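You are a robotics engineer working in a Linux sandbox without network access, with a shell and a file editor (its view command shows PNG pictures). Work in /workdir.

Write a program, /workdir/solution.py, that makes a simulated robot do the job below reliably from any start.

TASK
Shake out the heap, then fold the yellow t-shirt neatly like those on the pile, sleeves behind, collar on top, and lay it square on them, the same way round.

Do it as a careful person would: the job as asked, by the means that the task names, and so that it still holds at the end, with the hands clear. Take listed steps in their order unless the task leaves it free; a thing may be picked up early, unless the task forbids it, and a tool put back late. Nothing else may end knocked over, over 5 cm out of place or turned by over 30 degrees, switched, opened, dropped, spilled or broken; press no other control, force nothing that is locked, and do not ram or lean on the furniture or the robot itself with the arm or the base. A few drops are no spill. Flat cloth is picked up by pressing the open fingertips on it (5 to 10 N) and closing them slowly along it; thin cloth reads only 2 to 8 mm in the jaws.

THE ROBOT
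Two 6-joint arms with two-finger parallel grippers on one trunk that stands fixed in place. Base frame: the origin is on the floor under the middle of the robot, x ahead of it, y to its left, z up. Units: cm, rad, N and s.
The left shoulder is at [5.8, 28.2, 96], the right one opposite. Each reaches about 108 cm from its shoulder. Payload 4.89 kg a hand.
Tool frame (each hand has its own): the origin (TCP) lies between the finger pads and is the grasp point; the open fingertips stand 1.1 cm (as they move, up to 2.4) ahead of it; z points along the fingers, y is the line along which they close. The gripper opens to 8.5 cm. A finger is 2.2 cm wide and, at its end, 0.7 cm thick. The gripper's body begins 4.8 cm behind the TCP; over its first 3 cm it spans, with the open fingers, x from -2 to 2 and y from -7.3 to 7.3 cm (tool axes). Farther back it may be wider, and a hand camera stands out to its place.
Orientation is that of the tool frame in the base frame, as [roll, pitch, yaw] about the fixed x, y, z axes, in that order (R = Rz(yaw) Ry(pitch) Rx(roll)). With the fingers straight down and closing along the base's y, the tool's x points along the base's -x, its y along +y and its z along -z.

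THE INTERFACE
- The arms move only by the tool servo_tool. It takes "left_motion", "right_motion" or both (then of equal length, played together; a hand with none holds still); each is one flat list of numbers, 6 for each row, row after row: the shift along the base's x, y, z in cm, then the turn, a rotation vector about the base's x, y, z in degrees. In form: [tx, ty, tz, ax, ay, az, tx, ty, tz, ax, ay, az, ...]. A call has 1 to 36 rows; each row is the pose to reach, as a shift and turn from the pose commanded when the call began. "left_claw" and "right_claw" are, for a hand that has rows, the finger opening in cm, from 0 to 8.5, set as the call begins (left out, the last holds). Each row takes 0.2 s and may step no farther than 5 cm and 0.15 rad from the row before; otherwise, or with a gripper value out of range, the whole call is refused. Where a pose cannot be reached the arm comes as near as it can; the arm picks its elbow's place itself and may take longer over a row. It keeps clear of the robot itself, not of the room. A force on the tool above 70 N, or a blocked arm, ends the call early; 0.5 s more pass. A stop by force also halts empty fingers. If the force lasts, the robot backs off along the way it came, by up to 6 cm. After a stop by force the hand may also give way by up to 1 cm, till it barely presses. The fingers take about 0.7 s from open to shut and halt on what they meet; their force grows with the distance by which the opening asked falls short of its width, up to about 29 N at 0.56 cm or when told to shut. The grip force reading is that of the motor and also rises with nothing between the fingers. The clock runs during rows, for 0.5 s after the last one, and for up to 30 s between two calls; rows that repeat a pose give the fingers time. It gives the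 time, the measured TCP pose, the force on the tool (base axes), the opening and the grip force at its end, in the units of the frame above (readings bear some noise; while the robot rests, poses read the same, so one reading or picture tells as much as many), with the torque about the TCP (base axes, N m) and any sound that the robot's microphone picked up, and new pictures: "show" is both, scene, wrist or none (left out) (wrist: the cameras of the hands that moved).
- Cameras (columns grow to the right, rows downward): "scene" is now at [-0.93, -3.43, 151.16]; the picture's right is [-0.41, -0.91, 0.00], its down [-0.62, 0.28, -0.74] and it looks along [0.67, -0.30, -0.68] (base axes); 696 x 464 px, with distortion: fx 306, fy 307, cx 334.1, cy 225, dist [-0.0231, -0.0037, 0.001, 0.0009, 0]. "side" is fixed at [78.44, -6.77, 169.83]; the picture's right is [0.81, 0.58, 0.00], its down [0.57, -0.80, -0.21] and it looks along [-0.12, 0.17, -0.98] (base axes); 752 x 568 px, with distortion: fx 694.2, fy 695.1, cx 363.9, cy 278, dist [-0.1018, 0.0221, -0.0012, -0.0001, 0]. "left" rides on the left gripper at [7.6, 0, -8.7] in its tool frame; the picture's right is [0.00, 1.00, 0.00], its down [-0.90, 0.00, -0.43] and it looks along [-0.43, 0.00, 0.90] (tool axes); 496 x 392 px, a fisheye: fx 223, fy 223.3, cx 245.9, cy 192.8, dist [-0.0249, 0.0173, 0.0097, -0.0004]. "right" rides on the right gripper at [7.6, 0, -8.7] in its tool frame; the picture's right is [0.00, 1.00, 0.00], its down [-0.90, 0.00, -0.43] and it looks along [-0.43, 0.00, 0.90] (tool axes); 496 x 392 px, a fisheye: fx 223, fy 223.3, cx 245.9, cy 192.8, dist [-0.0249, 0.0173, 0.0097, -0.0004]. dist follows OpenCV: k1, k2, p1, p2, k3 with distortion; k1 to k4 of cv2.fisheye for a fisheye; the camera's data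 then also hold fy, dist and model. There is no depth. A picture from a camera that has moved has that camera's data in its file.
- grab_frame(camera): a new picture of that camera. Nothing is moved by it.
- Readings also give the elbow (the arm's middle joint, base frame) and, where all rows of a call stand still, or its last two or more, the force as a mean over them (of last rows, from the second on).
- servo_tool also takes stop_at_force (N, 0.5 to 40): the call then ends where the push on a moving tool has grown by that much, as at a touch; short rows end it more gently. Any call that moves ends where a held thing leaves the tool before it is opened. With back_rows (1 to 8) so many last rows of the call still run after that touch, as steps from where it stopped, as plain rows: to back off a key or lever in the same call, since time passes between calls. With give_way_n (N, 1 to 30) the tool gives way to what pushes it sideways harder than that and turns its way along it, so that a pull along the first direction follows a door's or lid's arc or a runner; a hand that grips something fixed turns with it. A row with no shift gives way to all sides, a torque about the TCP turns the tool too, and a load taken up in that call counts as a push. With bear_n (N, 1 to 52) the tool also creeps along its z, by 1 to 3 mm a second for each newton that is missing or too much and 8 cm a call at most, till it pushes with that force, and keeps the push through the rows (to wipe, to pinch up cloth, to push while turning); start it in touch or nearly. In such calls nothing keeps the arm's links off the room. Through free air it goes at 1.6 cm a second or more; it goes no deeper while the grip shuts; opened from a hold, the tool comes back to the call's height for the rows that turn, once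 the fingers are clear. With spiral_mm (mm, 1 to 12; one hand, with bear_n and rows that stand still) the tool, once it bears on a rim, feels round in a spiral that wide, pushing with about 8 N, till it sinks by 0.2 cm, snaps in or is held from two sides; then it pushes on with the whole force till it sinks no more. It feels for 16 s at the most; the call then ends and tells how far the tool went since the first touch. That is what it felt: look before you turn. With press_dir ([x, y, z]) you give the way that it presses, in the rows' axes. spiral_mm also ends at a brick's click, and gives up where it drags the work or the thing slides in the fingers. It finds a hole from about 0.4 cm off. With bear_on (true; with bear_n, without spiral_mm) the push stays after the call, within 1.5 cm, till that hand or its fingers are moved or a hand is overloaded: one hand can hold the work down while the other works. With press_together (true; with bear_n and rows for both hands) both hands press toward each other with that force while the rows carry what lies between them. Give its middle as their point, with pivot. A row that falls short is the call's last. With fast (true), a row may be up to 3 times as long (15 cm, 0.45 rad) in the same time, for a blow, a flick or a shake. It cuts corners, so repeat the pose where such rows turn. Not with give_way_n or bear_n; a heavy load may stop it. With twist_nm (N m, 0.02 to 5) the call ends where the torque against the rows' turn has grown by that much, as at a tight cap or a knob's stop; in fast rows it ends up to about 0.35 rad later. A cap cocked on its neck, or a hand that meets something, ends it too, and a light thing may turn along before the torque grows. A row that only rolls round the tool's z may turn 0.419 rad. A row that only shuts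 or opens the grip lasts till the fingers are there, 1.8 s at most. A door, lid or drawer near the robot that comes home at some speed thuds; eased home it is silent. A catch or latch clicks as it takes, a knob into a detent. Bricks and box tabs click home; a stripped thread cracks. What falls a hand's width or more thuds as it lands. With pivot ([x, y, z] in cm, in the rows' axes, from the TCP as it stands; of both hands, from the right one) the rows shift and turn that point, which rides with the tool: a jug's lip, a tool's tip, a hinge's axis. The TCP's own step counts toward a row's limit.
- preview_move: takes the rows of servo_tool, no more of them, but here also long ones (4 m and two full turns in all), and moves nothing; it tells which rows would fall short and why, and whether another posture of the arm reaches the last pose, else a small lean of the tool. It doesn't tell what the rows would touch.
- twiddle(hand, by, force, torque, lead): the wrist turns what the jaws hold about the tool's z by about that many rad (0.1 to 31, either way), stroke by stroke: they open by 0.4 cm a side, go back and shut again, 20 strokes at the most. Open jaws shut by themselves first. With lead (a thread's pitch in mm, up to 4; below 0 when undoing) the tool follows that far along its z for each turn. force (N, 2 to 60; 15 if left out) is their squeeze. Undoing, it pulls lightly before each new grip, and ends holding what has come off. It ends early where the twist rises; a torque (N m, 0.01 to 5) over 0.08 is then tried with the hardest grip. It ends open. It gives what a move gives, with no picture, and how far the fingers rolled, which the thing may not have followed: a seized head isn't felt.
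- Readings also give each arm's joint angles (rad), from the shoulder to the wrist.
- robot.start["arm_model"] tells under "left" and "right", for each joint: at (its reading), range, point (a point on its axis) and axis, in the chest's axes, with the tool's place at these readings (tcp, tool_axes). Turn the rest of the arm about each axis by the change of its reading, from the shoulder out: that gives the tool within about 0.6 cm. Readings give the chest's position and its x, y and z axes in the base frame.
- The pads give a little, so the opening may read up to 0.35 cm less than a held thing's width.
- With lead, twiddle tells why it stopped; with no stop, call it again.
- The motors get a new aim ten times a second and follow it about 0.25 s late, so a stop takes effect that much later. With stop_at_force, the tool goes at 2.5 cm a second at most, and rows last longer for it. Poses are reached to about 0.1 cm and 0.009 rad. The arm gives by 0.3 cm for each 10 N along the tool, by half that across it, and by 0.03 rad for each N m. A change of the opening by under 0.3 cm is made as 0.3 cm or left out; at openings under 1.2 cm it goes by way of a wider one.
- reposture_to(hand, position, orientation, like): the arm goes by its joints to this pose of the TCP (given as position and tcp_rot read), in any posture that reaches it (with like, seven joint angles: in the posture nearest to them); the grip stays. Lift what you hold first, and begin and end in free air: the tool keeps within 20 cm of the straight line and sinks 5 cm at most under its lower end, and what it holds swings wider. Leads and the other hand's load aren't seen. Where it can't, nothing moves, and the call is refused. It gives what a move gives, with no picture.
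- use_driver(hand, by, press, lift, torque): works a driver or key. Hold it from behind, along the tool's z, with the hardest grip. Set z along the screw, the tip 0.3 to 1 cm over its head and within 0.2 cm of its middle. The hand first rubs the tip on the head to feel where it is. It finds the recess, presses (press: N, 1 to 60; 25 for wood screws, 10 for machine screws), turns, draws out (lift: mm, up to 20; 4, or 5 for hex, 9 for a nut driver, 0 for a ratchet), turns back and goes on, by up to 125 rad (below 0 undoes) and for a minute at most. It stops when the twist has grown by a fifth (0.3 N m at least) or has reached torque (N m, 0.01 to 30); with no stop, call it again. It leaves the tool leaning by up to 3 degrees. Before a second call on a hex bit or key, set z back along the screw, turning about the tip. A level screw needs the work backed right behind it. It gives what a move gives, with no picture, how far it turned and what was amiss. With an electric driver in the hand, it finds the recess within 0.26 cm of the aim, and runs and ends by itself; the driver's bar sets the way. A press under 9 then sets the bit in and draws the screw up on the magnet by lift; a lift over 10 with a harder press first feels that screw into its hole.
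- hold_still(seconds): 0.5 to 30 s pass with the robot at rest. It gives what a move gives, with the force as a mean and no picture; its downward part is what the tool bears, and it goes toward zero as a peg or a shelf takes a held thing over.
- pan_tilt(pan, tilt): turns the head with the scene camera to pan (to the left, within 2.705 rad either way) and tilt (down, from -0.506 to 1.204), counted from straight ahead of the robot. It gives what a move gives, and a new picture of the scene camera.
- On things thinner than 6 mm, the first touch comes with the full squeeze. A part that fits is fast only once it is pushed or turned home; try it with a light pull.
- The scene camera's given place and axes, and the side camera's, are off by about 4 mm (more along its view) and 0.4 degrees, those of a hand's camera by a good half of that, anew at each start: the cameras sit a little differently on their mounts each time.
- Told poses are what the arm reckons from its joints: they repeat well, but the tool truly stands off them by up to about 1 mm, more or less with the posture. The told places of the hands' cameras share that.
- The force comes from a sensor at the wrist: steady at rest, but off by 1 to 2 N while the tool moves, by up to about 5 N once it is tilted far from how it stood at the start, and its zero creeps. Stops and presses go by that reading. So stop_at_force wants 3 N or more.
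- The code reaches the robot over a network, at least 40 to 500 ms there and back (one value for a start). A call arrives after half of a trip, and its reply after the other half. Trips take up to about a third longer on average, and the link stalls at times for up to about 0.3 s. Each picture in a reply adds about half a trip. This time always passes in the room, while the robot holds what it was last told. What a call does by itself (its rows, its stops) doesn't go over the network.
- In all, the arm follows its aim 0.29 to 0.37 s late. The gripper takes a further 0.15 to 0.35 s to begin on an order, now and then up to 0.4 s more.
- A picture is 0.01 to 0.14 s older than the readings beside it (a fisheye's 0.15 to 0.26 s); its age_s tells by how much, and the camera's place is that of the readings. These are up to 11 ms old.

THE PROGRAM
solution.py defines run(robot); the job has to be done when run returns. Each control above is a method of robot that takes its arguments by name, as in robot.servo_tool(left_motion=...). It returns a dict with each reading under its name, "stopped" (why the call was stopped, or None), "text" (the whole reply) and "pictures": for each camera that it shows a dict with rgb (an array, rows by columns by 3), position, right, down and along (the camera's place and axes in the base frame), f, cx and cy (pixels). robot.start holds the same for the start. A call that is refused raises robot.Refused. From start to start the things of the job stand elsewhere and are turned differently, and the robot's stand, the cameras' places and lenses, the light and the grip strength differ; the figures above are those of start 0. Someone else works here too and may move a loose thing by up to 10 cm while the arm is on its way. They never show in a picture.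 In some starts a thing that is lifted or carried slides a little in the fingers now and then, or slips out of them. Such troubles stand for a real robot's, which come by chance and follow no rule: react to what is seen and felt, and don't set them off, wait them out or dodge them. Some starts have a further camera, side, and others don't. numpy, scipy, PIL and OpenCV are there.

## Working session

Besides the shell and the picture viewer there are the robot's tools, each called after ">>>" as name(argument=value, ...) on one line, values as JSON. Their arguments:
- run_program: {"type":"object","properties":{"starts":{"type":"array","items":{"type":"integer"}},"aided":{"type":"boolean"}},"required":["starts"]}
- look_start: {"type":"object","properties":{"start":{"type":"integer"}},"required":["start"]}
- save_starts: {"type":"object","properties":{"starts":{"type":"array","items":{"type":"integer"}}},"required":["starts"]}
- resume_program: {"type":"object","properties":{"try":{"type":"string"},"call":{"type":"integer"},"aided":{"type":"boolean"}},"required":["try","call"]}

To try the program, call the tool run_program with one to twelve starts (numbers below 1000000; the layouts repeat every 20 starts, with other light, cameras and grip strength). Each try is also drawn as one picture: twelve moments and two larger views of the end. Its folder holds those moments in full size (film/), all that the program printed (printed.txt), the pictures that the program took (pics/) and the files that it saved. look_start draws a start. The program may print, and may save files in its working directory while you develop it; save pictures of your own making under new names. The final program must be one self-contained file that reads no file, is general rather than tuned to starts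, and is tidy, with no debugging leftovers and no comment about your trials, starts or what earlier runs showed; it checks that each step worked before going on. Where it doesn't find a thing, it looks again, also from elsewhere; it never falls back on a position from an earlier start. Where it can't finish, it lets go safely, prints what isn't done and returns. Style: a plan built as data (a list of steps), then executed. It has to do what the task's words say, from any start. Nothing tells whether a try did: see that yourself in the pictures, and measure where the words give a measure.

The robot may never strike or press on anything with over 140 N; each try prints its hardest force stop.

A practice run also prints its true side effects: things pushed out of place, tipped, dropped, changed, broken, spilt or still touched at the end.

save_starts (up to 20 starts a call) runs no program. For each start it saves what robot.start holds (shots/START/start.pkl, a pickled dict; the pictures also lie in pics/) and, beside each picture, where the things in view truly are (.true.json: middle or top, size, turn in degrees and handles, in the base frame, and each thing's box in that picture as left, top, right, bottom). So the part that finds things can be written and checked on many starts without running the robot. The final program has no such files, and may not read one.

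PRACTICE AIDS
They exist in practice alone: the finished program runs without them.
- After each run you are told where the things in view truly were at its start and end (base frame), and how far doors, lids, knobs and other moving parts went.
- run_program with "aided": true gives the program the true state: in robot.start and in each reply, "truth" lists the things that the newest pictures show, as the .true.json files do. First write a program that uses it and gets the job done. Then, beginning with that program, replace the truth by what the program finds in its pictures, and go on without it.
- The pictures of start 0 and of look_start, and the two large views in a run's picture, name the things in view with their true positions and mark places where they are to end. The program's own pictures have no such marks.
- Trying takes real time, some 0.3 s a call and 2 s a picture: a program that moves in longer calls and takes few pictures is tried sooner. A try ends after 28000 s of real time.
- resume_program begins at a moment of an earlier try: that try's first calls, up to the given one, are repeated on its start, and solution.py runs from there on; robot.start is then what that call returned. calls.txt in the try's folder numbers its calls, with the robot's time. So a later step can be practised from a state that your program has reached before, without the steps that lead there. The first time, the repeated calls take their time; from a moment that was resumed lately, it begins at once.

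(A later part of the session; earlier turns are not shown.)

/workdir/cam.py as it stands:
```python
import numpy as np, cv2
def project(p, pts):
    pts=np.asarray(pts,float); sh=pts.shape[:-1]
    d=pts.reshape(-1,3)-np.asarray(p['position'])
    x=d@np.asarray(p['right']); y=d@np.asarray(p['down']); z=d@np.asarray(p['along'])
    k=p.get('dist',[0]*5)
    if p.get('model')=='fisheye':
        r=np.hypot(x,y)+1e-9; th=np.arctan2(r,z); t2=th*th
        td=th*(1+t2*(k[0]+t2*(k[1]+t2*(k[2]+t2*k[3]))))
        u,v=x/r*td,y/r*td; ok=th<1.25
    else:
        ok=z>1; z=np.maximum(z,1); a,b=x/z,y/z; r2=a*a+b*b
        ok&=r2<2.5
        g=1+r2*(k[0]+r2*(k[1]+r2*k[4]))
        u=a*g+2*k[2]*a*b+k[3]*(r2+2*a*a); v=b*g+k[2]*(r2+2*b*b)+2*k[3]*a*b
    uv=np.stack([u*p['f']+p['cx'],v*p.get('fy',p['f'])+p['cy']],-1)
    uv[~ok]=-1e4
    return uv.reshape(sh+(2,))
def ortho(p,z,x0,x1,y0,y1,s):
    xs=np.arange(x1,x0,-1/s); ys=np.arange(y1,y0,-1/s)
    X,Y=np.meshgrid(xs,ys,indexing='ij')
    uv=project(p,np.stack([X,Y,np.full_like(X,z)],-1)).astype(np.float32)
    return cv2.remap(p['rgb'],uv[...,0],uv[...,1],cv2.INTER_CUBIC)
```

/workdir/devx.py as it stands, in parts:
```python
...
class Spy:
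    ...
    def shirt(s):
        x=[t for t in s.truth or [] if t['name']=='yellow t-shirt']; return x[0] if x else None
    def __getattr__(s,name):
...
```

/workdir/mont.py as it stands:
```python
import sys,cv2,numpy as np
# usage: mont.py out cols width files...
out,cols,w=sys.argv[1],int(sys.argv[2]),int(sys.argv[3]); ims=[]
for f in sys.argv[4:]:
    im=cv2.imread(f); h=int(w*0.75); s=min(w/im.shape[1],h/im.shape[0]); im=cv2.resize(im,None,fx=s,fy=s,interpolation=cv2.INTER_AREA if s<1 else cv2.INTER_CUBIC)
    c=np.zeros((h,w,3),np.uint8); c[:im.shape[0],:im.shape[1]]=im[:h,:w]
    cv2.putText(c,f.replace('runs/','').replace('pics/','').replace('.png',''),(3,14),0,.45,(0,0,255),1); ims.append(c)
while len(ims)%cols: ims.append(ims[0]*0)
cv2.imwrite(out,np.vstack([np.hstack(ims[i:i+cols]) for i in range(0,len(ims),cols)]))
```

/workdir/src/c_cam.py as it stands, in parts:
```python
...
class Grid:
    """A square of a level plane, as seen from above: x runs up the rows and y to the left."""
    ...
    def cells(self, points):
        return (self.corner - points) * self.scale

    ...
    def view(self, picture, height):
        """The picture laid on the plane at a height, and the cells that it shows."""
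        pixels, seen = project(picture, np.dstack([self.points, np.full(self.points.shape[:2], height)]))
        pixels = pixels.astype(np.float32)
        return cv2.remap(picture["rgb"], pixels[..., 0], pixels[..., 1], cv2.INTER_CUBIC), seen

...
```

View /workdir/tmp/m.png

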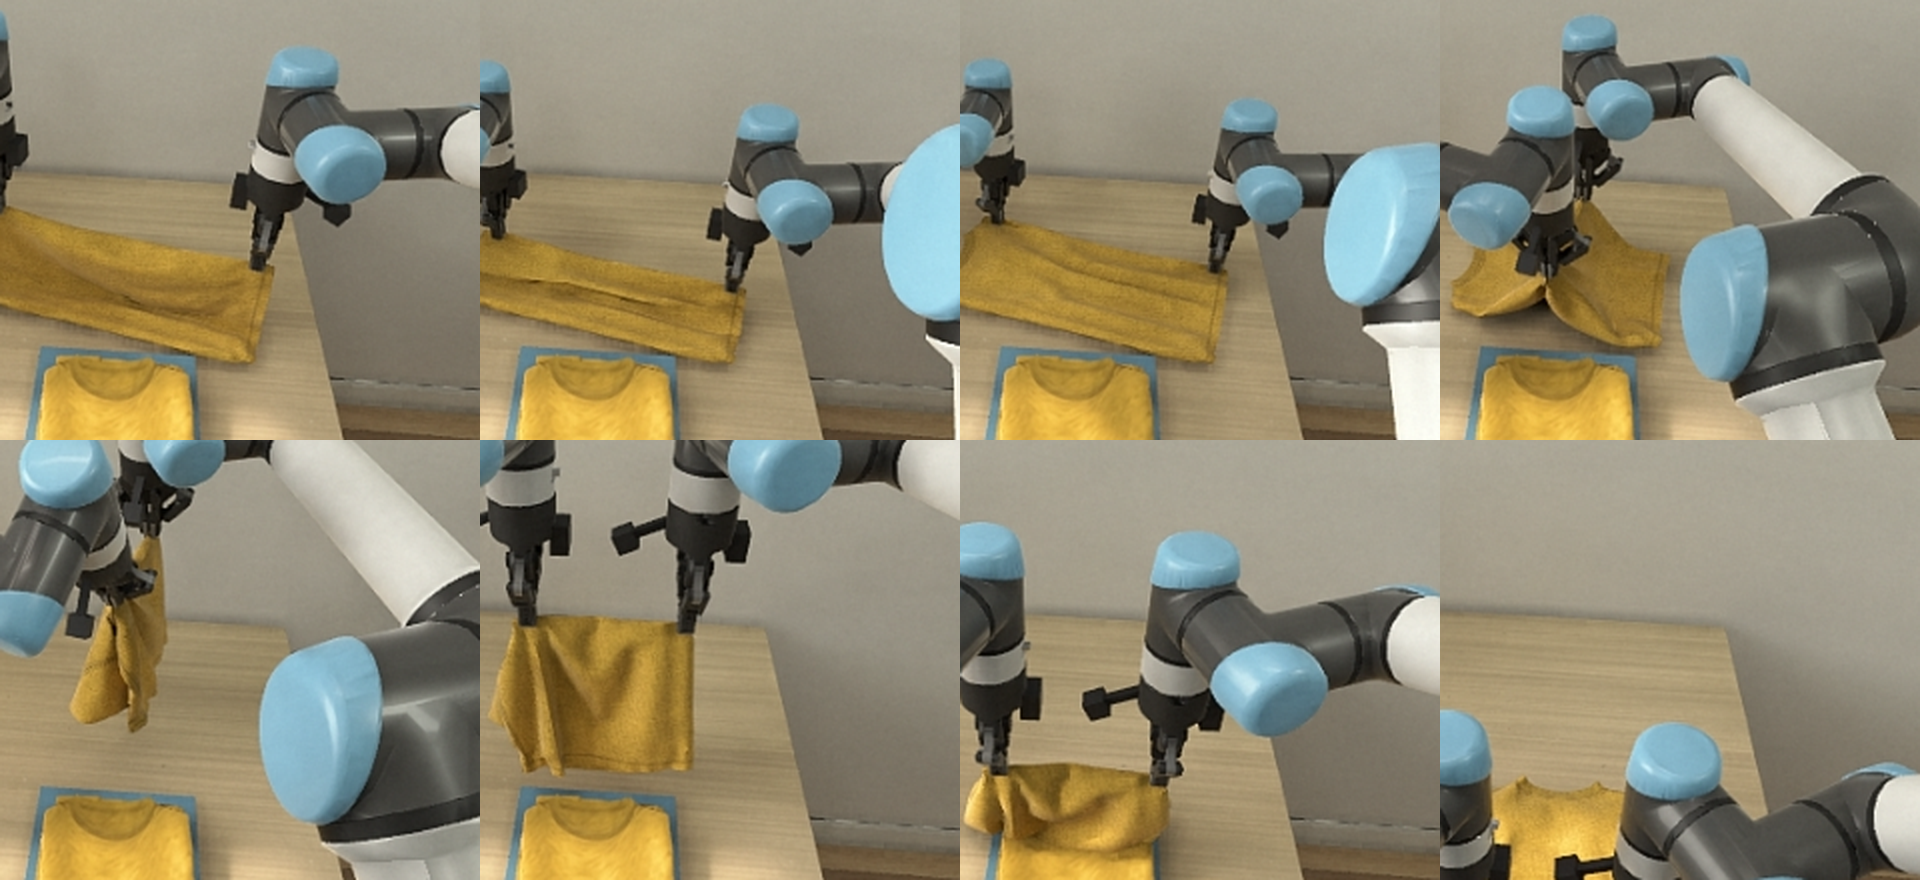

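View /workdir/tmp/m2.png

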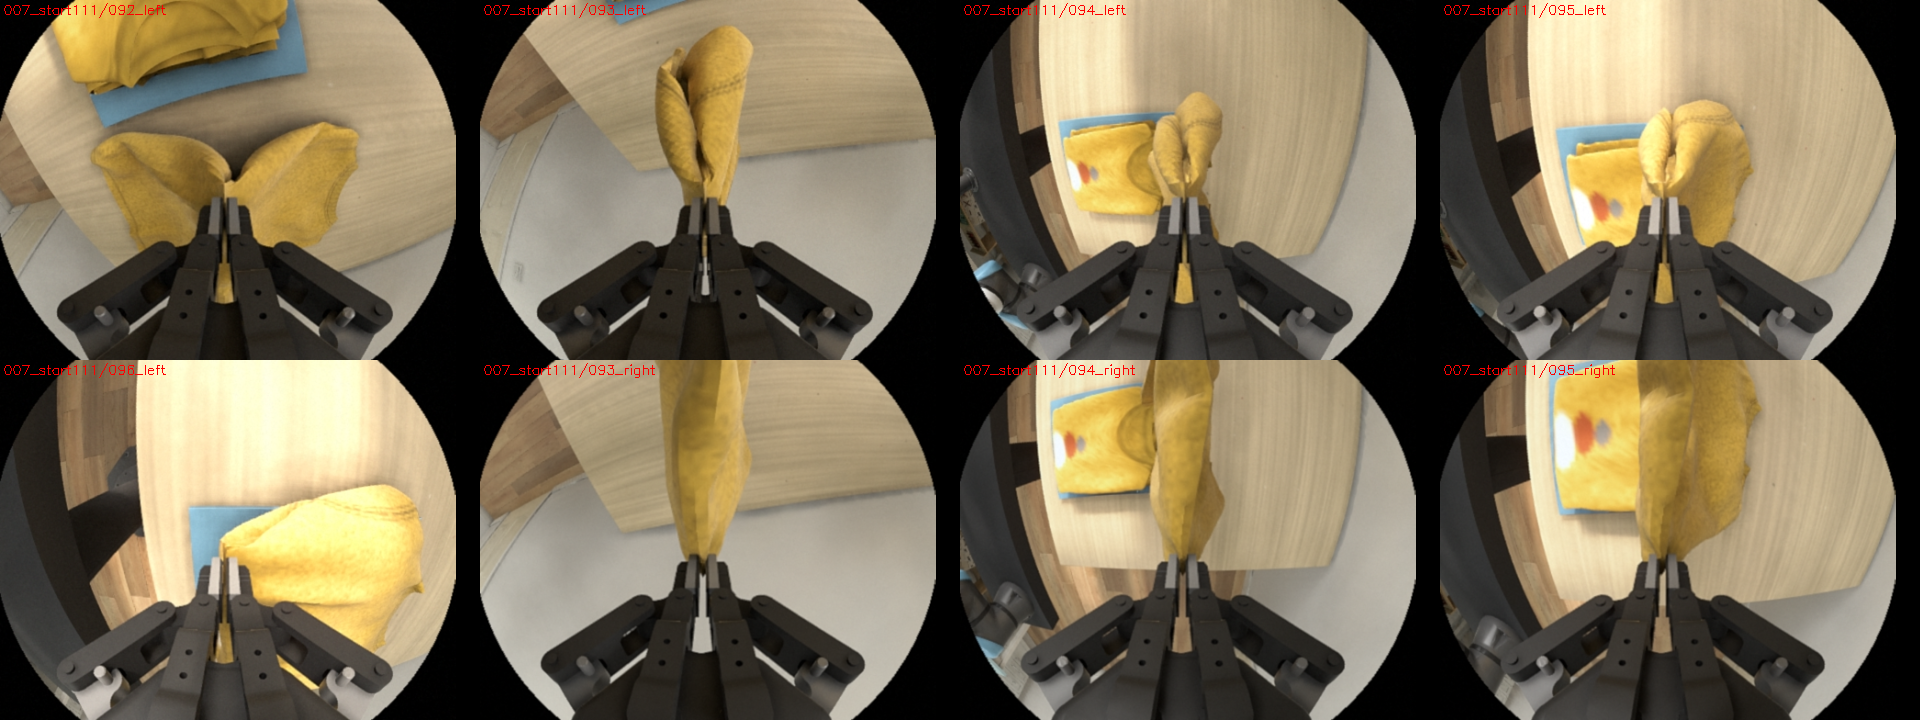

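```bash
cd /workdir; cat runs/005_start111/solution.py; cat tab.py | head -60; cat fake.py; cat tmp/t4.py; cat layouts.json | python3 -c "
import json,sys
for k,v in json.load(sys.stdin).items(): print(k,v)"; ls shots/0 shots/0/pics
```

```text
exec(open('/workdir/devx.py').read())
def run(robot):
    spy=Spy(robot); k=start_no(); b=Body(spy); b.room=true_room(k); H=Hands(b); T=spy.shirt(); c=np.array(T['centre'][:2])
    try:
        b.call('pan_tilt',pan=0.45,tilt=0.55)
        g,m=dev_look(b,spy,c,0,110)
        p=np.array(T['own_corners'][2] if k<120 else T['neck'])[:2]; u=unit(c-p)
        c=drape(H,'left',p+u*1.2,bearing(u)+90)
        for it in range(1,5):
            g,m=dev_look(b,spy,c,it); T=spy.shirt(); own=np.array(T['own_corners'])[:,:2]; O=g.outline(m); dep=g.depth(m)
            log('== it',it,'area',m.sum()/16,'open',T['lies_open'])
            if T['lies_open']>0.93: break
            ch=None
            if it>1:
                ok=[g.at(dep,own[i][None])[0]<1.5 and min(length(own[i]-own[j]) for j in range(4) if j!=i)>6 for i in range(4)]
                for (i,j),sp,dr in (((0,1),31,44),((0,3),30,41),((1,2),30,41),((2,3),46,32)):
                    if ok[i] and ok[j] and length(own[i]-own[j])>17:
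                        Q=[inset(g,m,own[q],2.6) for q in (i,j)]; ln=bearing(own[i]-own[j])
                        cl={0:[ln,ln],1:[ln+90,ln+90],2:[Q[0][1],Q[1][1]]}[k%3]
                        r=pick_pair(H,[q[0] for q in Q],cl); log('pair',i,j,r[0],cl,r[1])
                        if r[0]>-0.3: ch=r,sp,dr; break
            if ch is None:
                D=length(O[::3,None]-O[None,::3]); i,j=np.unravel_index(D.argmax(),D.shape)
                if it>1:
                    n=across(unit(O[3*i]-O[3*j])); far=np.argmax(abs((O[::3]-(O[3*i]+O[3*j])/2)@n)); prs=[(i,far),(j,far)]
                else: prs=[(i,j)]
                rs=[]
                for pr in prs:
                    Q=[inset(g,m,O[3*q],1.8) for q in pr]; rs.append(pick_pair(H,[q[0] for q in Q],[q[1]+90 for q in Q]))
                r=max(rs,key=lambda r:r[0]); log('ends',r[0],r[1]); ch=r,(48 if it==1 else 35),(33 if it==1 else 42)
            c=spread(H,ch[0][1],ch[0][2],ch[1],ch[2])
        else: dev_look(b,spy,c,5)
    except Exception as e:
        log(traceback.format_exc()); print('ERR',e); b.call('grab_frame',camera='scene')
import pickle,cv2,numpy as np,json
from cam import *
out={}
for s in range(20):
    d=pickle.load(open(f'shots/{s}/start.pkl','rb'))
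    T=[t for t in json.load(open(f'shots/{s}/pics/000_side.true.json'))['things'] if t['name']=='shirt board'][0]
    px,py=T['centre'][:2]
    im=cv2.GaussianBlur(ortho(d['pictures']['scene'],74,0,130,-60,150,2).astype(np.float32),(0,0),1)
    L=np.log(im+8); f=np.dstack([L[...,0]-L[...,1],L[...,1]-L[...,2],L[...,1]*.3])
    gx=np.linalg.norm(f[2:]-f[:-2],axis=2); gy=np.linalg.norm(f[:,2:]-f[:,:-2],axis=2)
    r=lambda x:int((130-x)*2); c=lambda y:int((150-y)*2)
    a=np.median(gy[r(px+45):r(px-15),c(py-18):c(py-50)],0); ye=py-18-(np.argmax(a)+1)/2
    a=np.median(gx[r(px+70):r(px+45),c(py+10):c(ye+2)],1); xb=px+70-(np.argmax(a)+1)/2
    out[s]=dict(px=px,py=py,yaw=T['yaw']+90,xb=xb,ye=ye)
    print(s,out[s],'front',round(xb-80,1),'behind',round(xb-px-15,1))
json.dump(out,open('layouts.json','w'))
# kinematic stand-in for the robot, to check that the code runs
import pickle,json,numpy as np,sys,os
from scipy.spatial.transform import Rotation as Rot
class Fake:
    class Refused(Exception): pass
    def __init__(s,k):
        s.start=pickle.load(open(f'/workdir/shots/{k%20}/start.pkl','rb')); s.start['truth']=json.load(open(f'/workdir/shots/{k%20}/pics/000_side.true.json'))['things']; s.s=dict(s.start)
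    def servo_tool(s,**kw):
        d=dict(s.s); n=0
        for h in ('left','right'):
            if h+'_motion' in kw:
                m=np.array(kw[h+'_motion']).reshape(-1,6); n=len(m); f=3 if kw.get('fast') else 1
                mm=np.vstack([np.zeros(6),m]); R=Rot.from_rotvec(mm[:,3:],degrees=True)
                assert n<=36 and np.linalg.norm(np.diff(mm[:,:3],axis=0),axis=1).max()<=5*f and (R[1:]*R[:-1].inv()).magnitude().max()<=0.15*f,(h,m.round(1))
                if 'stop_at_force' in kw: m=m[:max(1,n//3)]
                d[h+'_position']=list(np.array(d[h+'_position'])+m[-1,:3]); d[h+'_tcp_rot']=list((Rot.from_rotvec(m[-1,3:],degrees=True)*Rot.from_euler('xyz',d[h+'_tcp_rot'])).as_euler('xyz'))
            if h+'_claw' in kw: d[h+'_width']=max(kw[h+'_claw'],0.4)
        d['t']=round(d['t']+n*.2+.8,1); d['text']='t: 0'; s.s=d; return d
    def __getattr__(s,n): return lambda **kw: s.s
import os,sys,pickle
k=int(sys.argv[1]); os.makedirs(f'/workdir/tmp/f_start{k}',exist_ok=True); os.chdir(f'/workdir/tmp/f_start{k}'); sys.path.insert(0,'/workdir')
open('log.txt','w')
from fake import Fake
exec(open('/workdir/solution.py').read())
r=Fake(k); r.s['pictures']={'left':pickle.load(open(sys.argv[2],'rb'))[0]}
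_l=look2
def look2(b,spy,c,tag,z=112,h=74.5,fr=None):
    g,m=_l(b,spy,c,tag,z,h,fr)
    if fr is not None: m=g.fill(fr.out(mirrored(PATTERN)))&((abs(fr.into(g.points)[...,0])<10.75)|(tag==1))
    return g,m
run(r); print(''.join(l[:230]+'\n'*(len(l)>230) for l in open('log.txt') if (not l.startswith('#') or len(sys.argv)>3) and 'own' not in l))
0 {'px': 49.0, 'py': 13.5, 'yaw': 1.0, 'xb': 108.0, 'ye': -25.0}
1 {'px': 48.8, 'py': 10.8, 'yaw': 3.0, 'xb': 108.8, 'ye': -24.7}
2 {'px': 40.9, 'py': 12.5, 'yaw': -2.0, 'xb': 103.4, 'ye': -20.0}
3 {'px': 47.4, 'py': 12.4, 'yaw': 13.0, 'xb': 109.4, 'ye': -25.1}
4 {'px': 41.7, 'py': -0.4, 'yaw': -2.0, 'xb': 102.7, 'ye': -31.9}
5 {'px': 43.4, 'py': 18.5, 'yaw': -8.0, 'xb': 101.4, 'ye': -20.0}
6 {'px': 52.0, 'py': 5.3, 'yaw': -5.0, 'xb': 113.0, 'ye': -24.7}
7 {'px': 46.3, 'py': -0.4, 'yaw': 2.0, 'xb': 108.8, 'ye': -30.4}
8 {'px': 44.6, 'py': 20.8, 'yaw': -7.0, 'xb': 108.6, 'ye': -10.2}
9 {'px': 45.6, 'py': 20.6, 'yaw': 9.0, 'xb': 102.6, 'ye': -19.9}
10 {'px': 49.4, 'py': 23.9, 'yaw': 0.0, 'xb': 108.4, 'ye': -9.100000000000001}
11 {'px': 46.8, 'py': 1.9, 'yaw': 1.0, 'xb': 108.8, 'ye': -29.1}
12 {'px': 51.3, 'py': -2.6, 'yaw': 2.0, 'xb': 113.8, 'ye': -40.1}
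13 {'px': 43.1, 'py': 60.7, 'yaw': -14.0, 'xb': 102.6, 'ye': 19.700000000000003}
14 {'px': 46.8, 'py': 19.9, 'yaw': -3.0, 'xb': 101.8, 'ye': -18.6}
15 {'px': 42.1, 'py': 23.6, 'yaw': -10.0, 'xb': 101.6, 'ye': -14.899999999999999}
16 {'px': 49.2, 'py': 25.0, 'yaw': 2.0, 'xb': 110.2, 'ye': -14.0}
17 {'px': 39.9, 'py': 11.8, 'yaw': -1.0, 'xb': 102.4, 'ye': -20.2}
18 {'px': 46.9, 'py': 35.9, 'yaw': -3.0, 'xb': 107.4, 'ye': -5.600000000000001}
19 {'px': 41.8, 'py': 8.1, 'yaw': -15.0, 'xb': 102.3, 'ye': -29.9}
shots/0:
pics
start.pkl

shots/0/pics:
000_left.json
000_left.png
000_left.true.json
000_right.json
000_right.png
000_right.true.json
000_scene.json
000_scene.png
000_scene.true.json
000_side.json
000_side.png
000_side.true.json
```

```bash
cd /workdir; python3 mont.py tmp/m.png 4 480 runs/005_start*/top_0.png; python3 mont.py tmp/m2.png 4 480 shots/{0,1,2,3,4,5,6,7,8,9,10,11,12,13,14,15,16,17,18,19}/pics/000_scene.png; grep -il "moved\|someone" runs/*/printed.txt runs/*/calls.txt
```

```text
runs/005_start102/printed.txt
```

View /workdir/tmp/m.png

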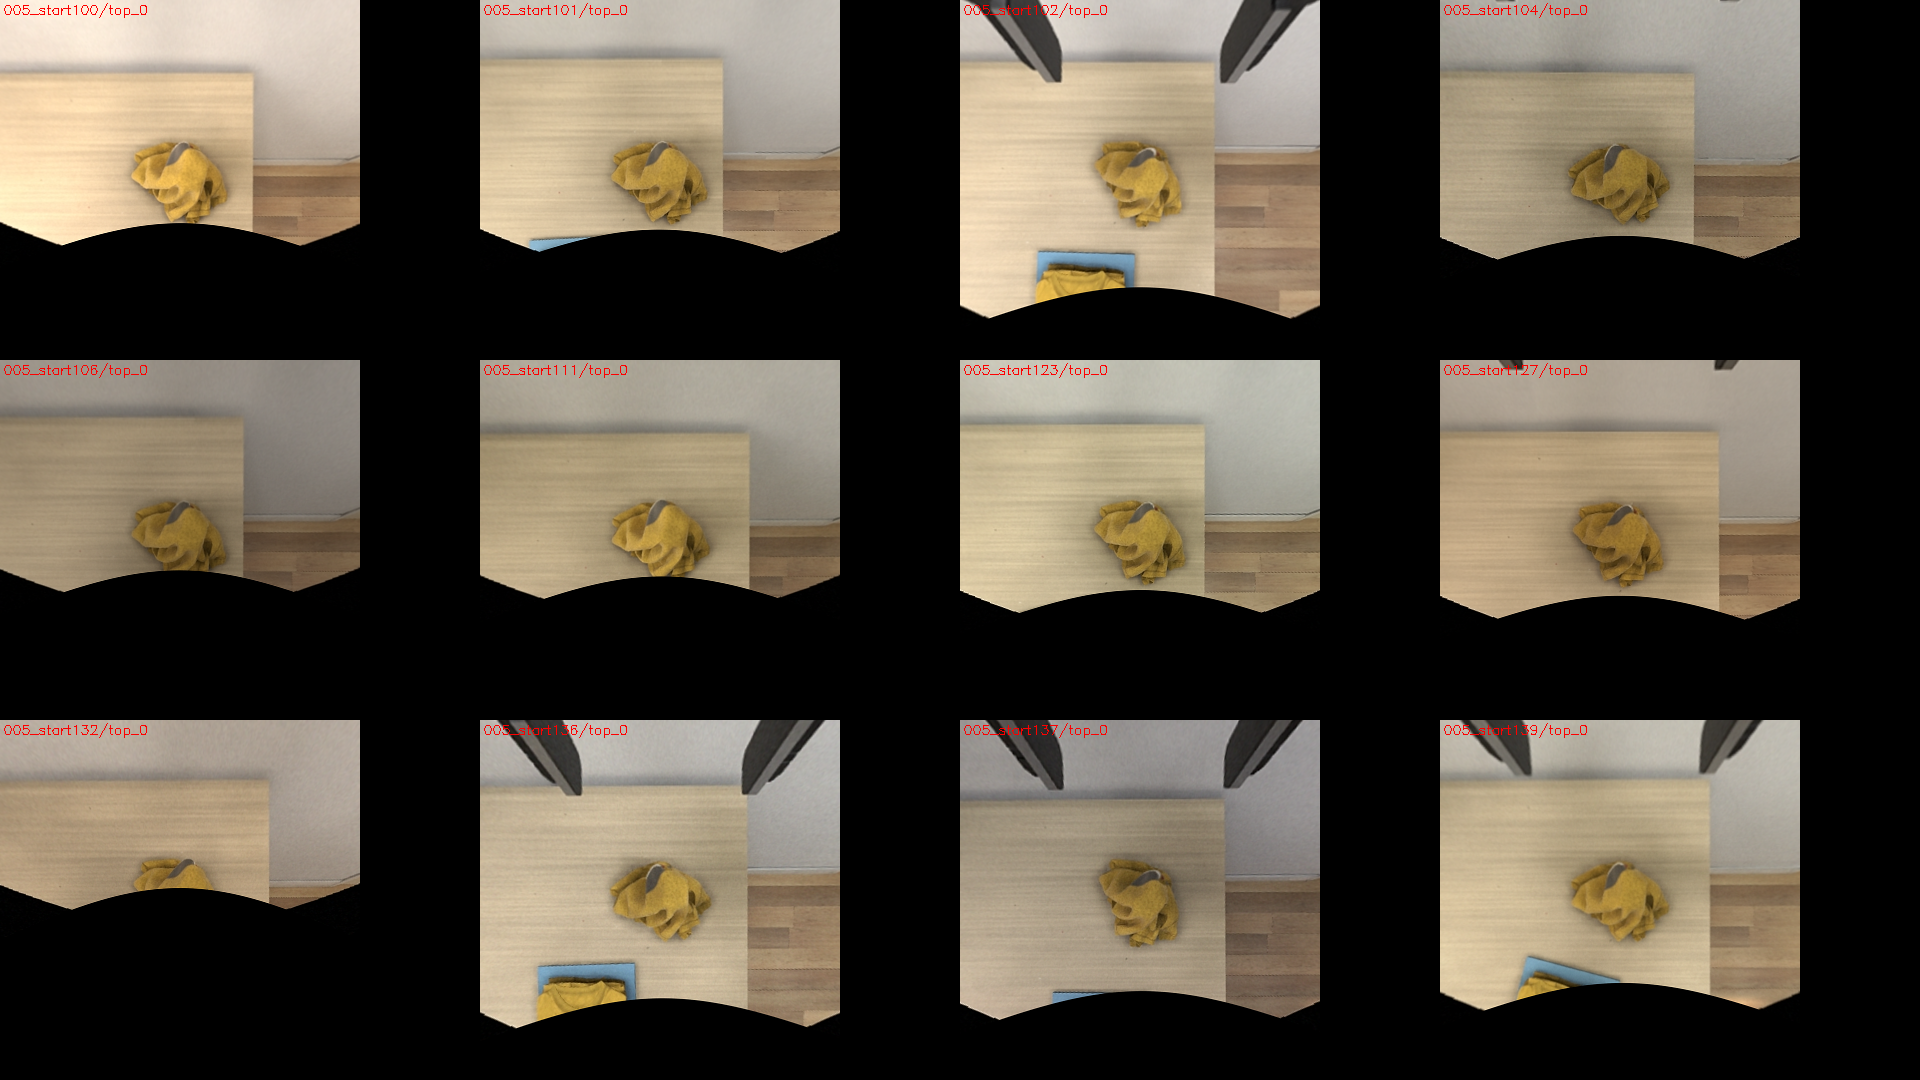

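View /workdir/tmp/m2.png

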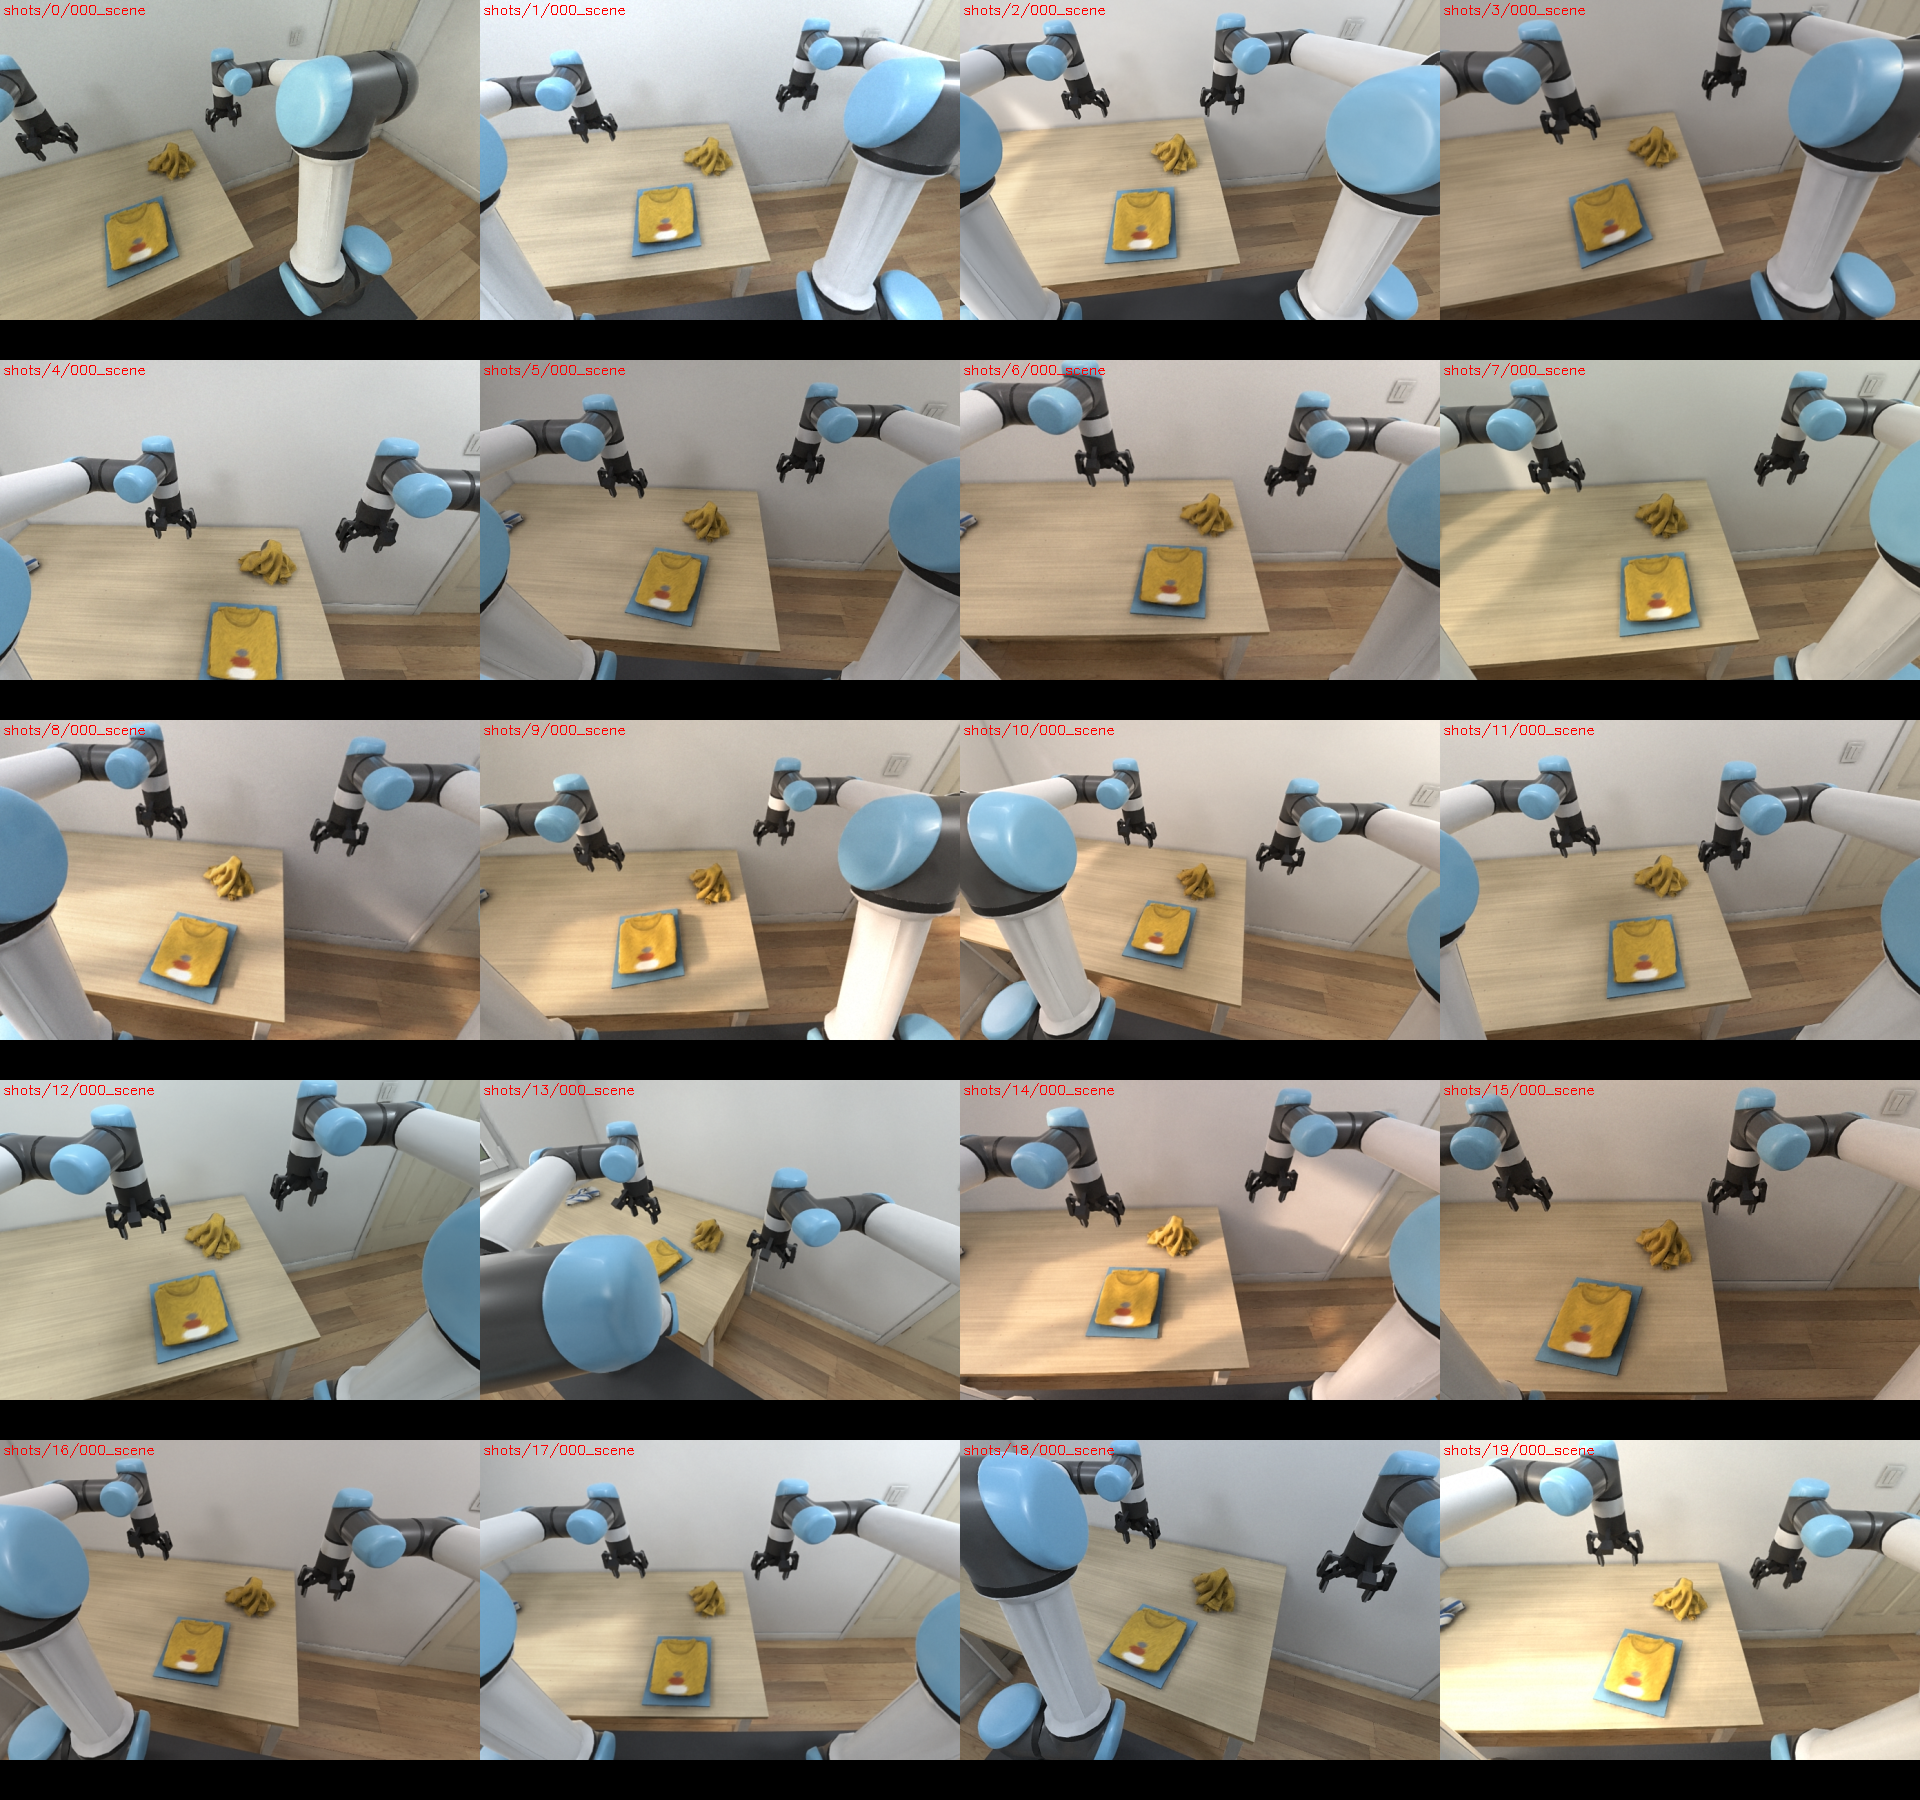

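```bash
cd /workdir; cat runs/005_start102/printed.txt | cut -c1-400 | head -20; cat > tmp/h1.py <<'E'
import os,glob
os.chdir('/workdir/tmp')
exec(open('/workdir/devx.py').read())
out=[]
for d in sorted(glob.glob('/workdir/runs/005_start*')):
    k=int(d.split('start')[-1]); pic,truth,c=pickle.load(open(d+'/top_0.pkl','rb')); T=[t for t in truth if t['name']=='yellow t-shirt'][0]
    g=Grid(c,20,12); im,seen=g.view(pic,74.8); im=im[:,:,::-1].copy()
    for i,p in enumerate(T['own_corners']+[T['neck']]):
        q=g.cells(np.array(p[:2]))[::-1]; cv2.putText(im,f'{i}:{p[2]-74:.1f}',(int(q[0]),int(q[1])),0,0.5,(0,0,255),1); cv2.circle(im,(int(q[0]),int(q[1])),3,(255,0,0),-1)
    out.append(im)
cv2.imwrite('m.png',np.vstack([np.hstack(out[i:i+4]) for i in (0,4,8)]))
E
python3 tmp/h1.py
```

```text
ERR row 1 steps farther than a row can; nothing moved
```

View /workdir/tmp/m.png

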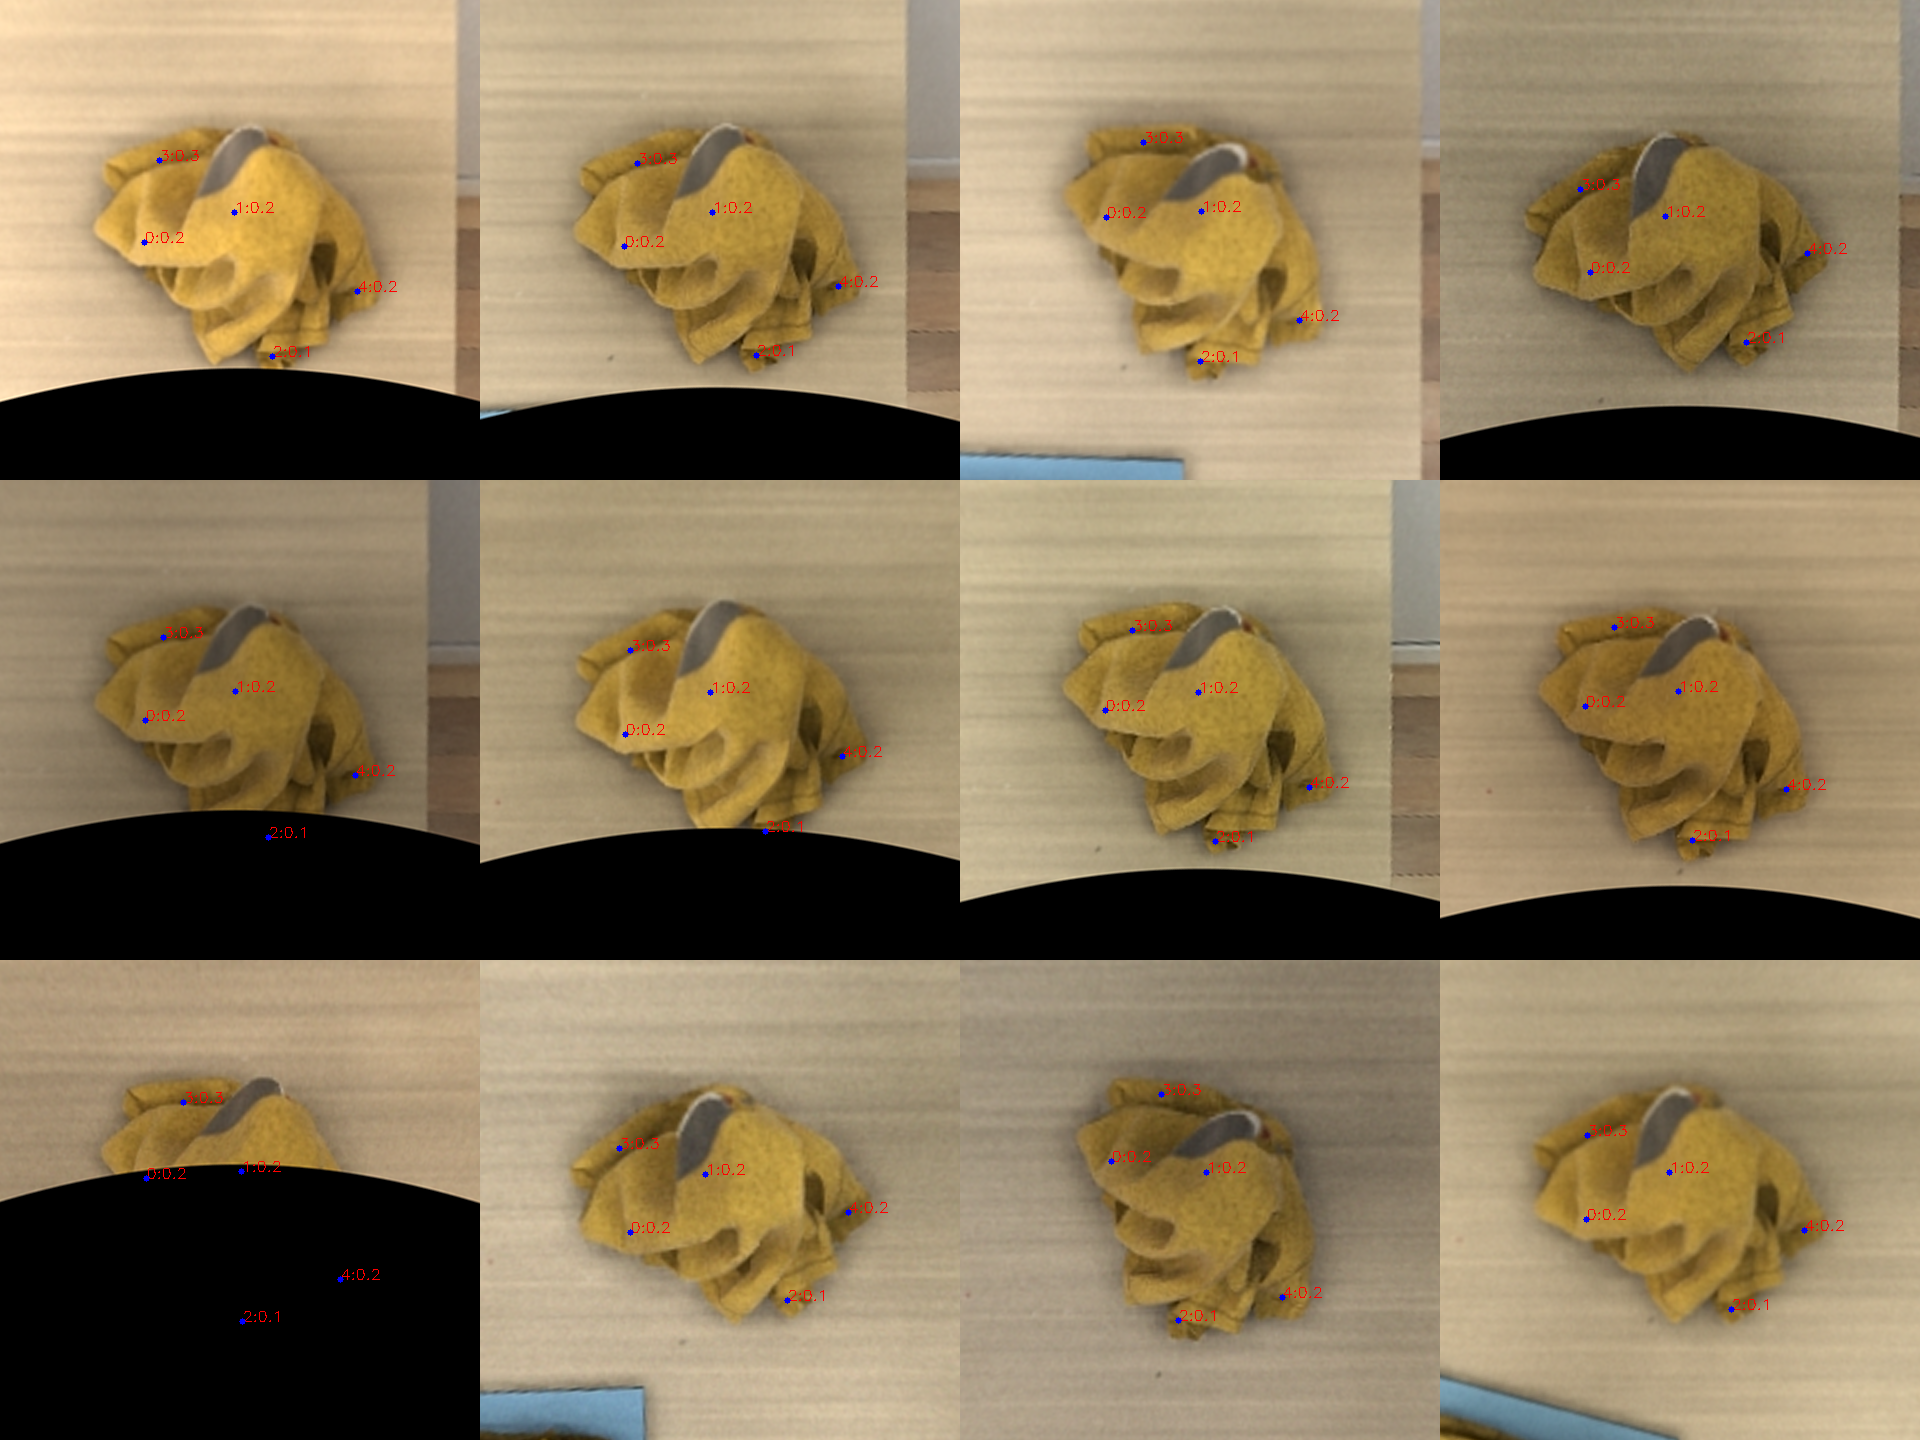

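```bash
cd /workdir; cat > tmp/h2.py <<'E'
import os,glob
os.chdir('/workdir/tmp')
exec(open('/workdir/devx.py').read())
rows=[]
for d in sorted(glob.glob('/workdir/runs/005_start*')):
    out=[]
    for n in range(1,6):
        if not os.path.exists(d+f'/top_{n}.pkl'): out.append(np.zeros((320,320,3),np.uint8)); continue
        k=int(d.split('start')[-1]); pic,truth,c=pickle.load(open(d+f'/top_{n}.pkl','rb')); T=[t for t in truth if t['name']=='yellow t-shirt'][0]
        g=Grid(T['centre'],32,5); im,seen=g.view(pic,74.5); im=im[:,:,::-1].copy()
        for i,p in enumerate(T['own_corners']+[T['neck']]):
            q=g.cells(np.array(p[:2]))[::-1]; cv2.putText(im,'HHSSN'[i]+str(i),(int(q[0]),int(q[1])),0,0.45,(0,0,255),1); cv2.circle(im,(int(q[0]),int(q[1])),2,(255,0,0),-1)
        cv2.putText(im,f'{k}.{n} {T["lies_open"]}',(2,14),0,0.5,(255,0,0),1)
        out.append(im)
    rows.append(np.hstack(out))
cv2.imwrite('m.png',np.vstack(rows[:6])); cv2.imwrite('m2.png',np.vstack(rows[6:]))
E
python3 tmp/h2.py
```

```text
(no output)
```

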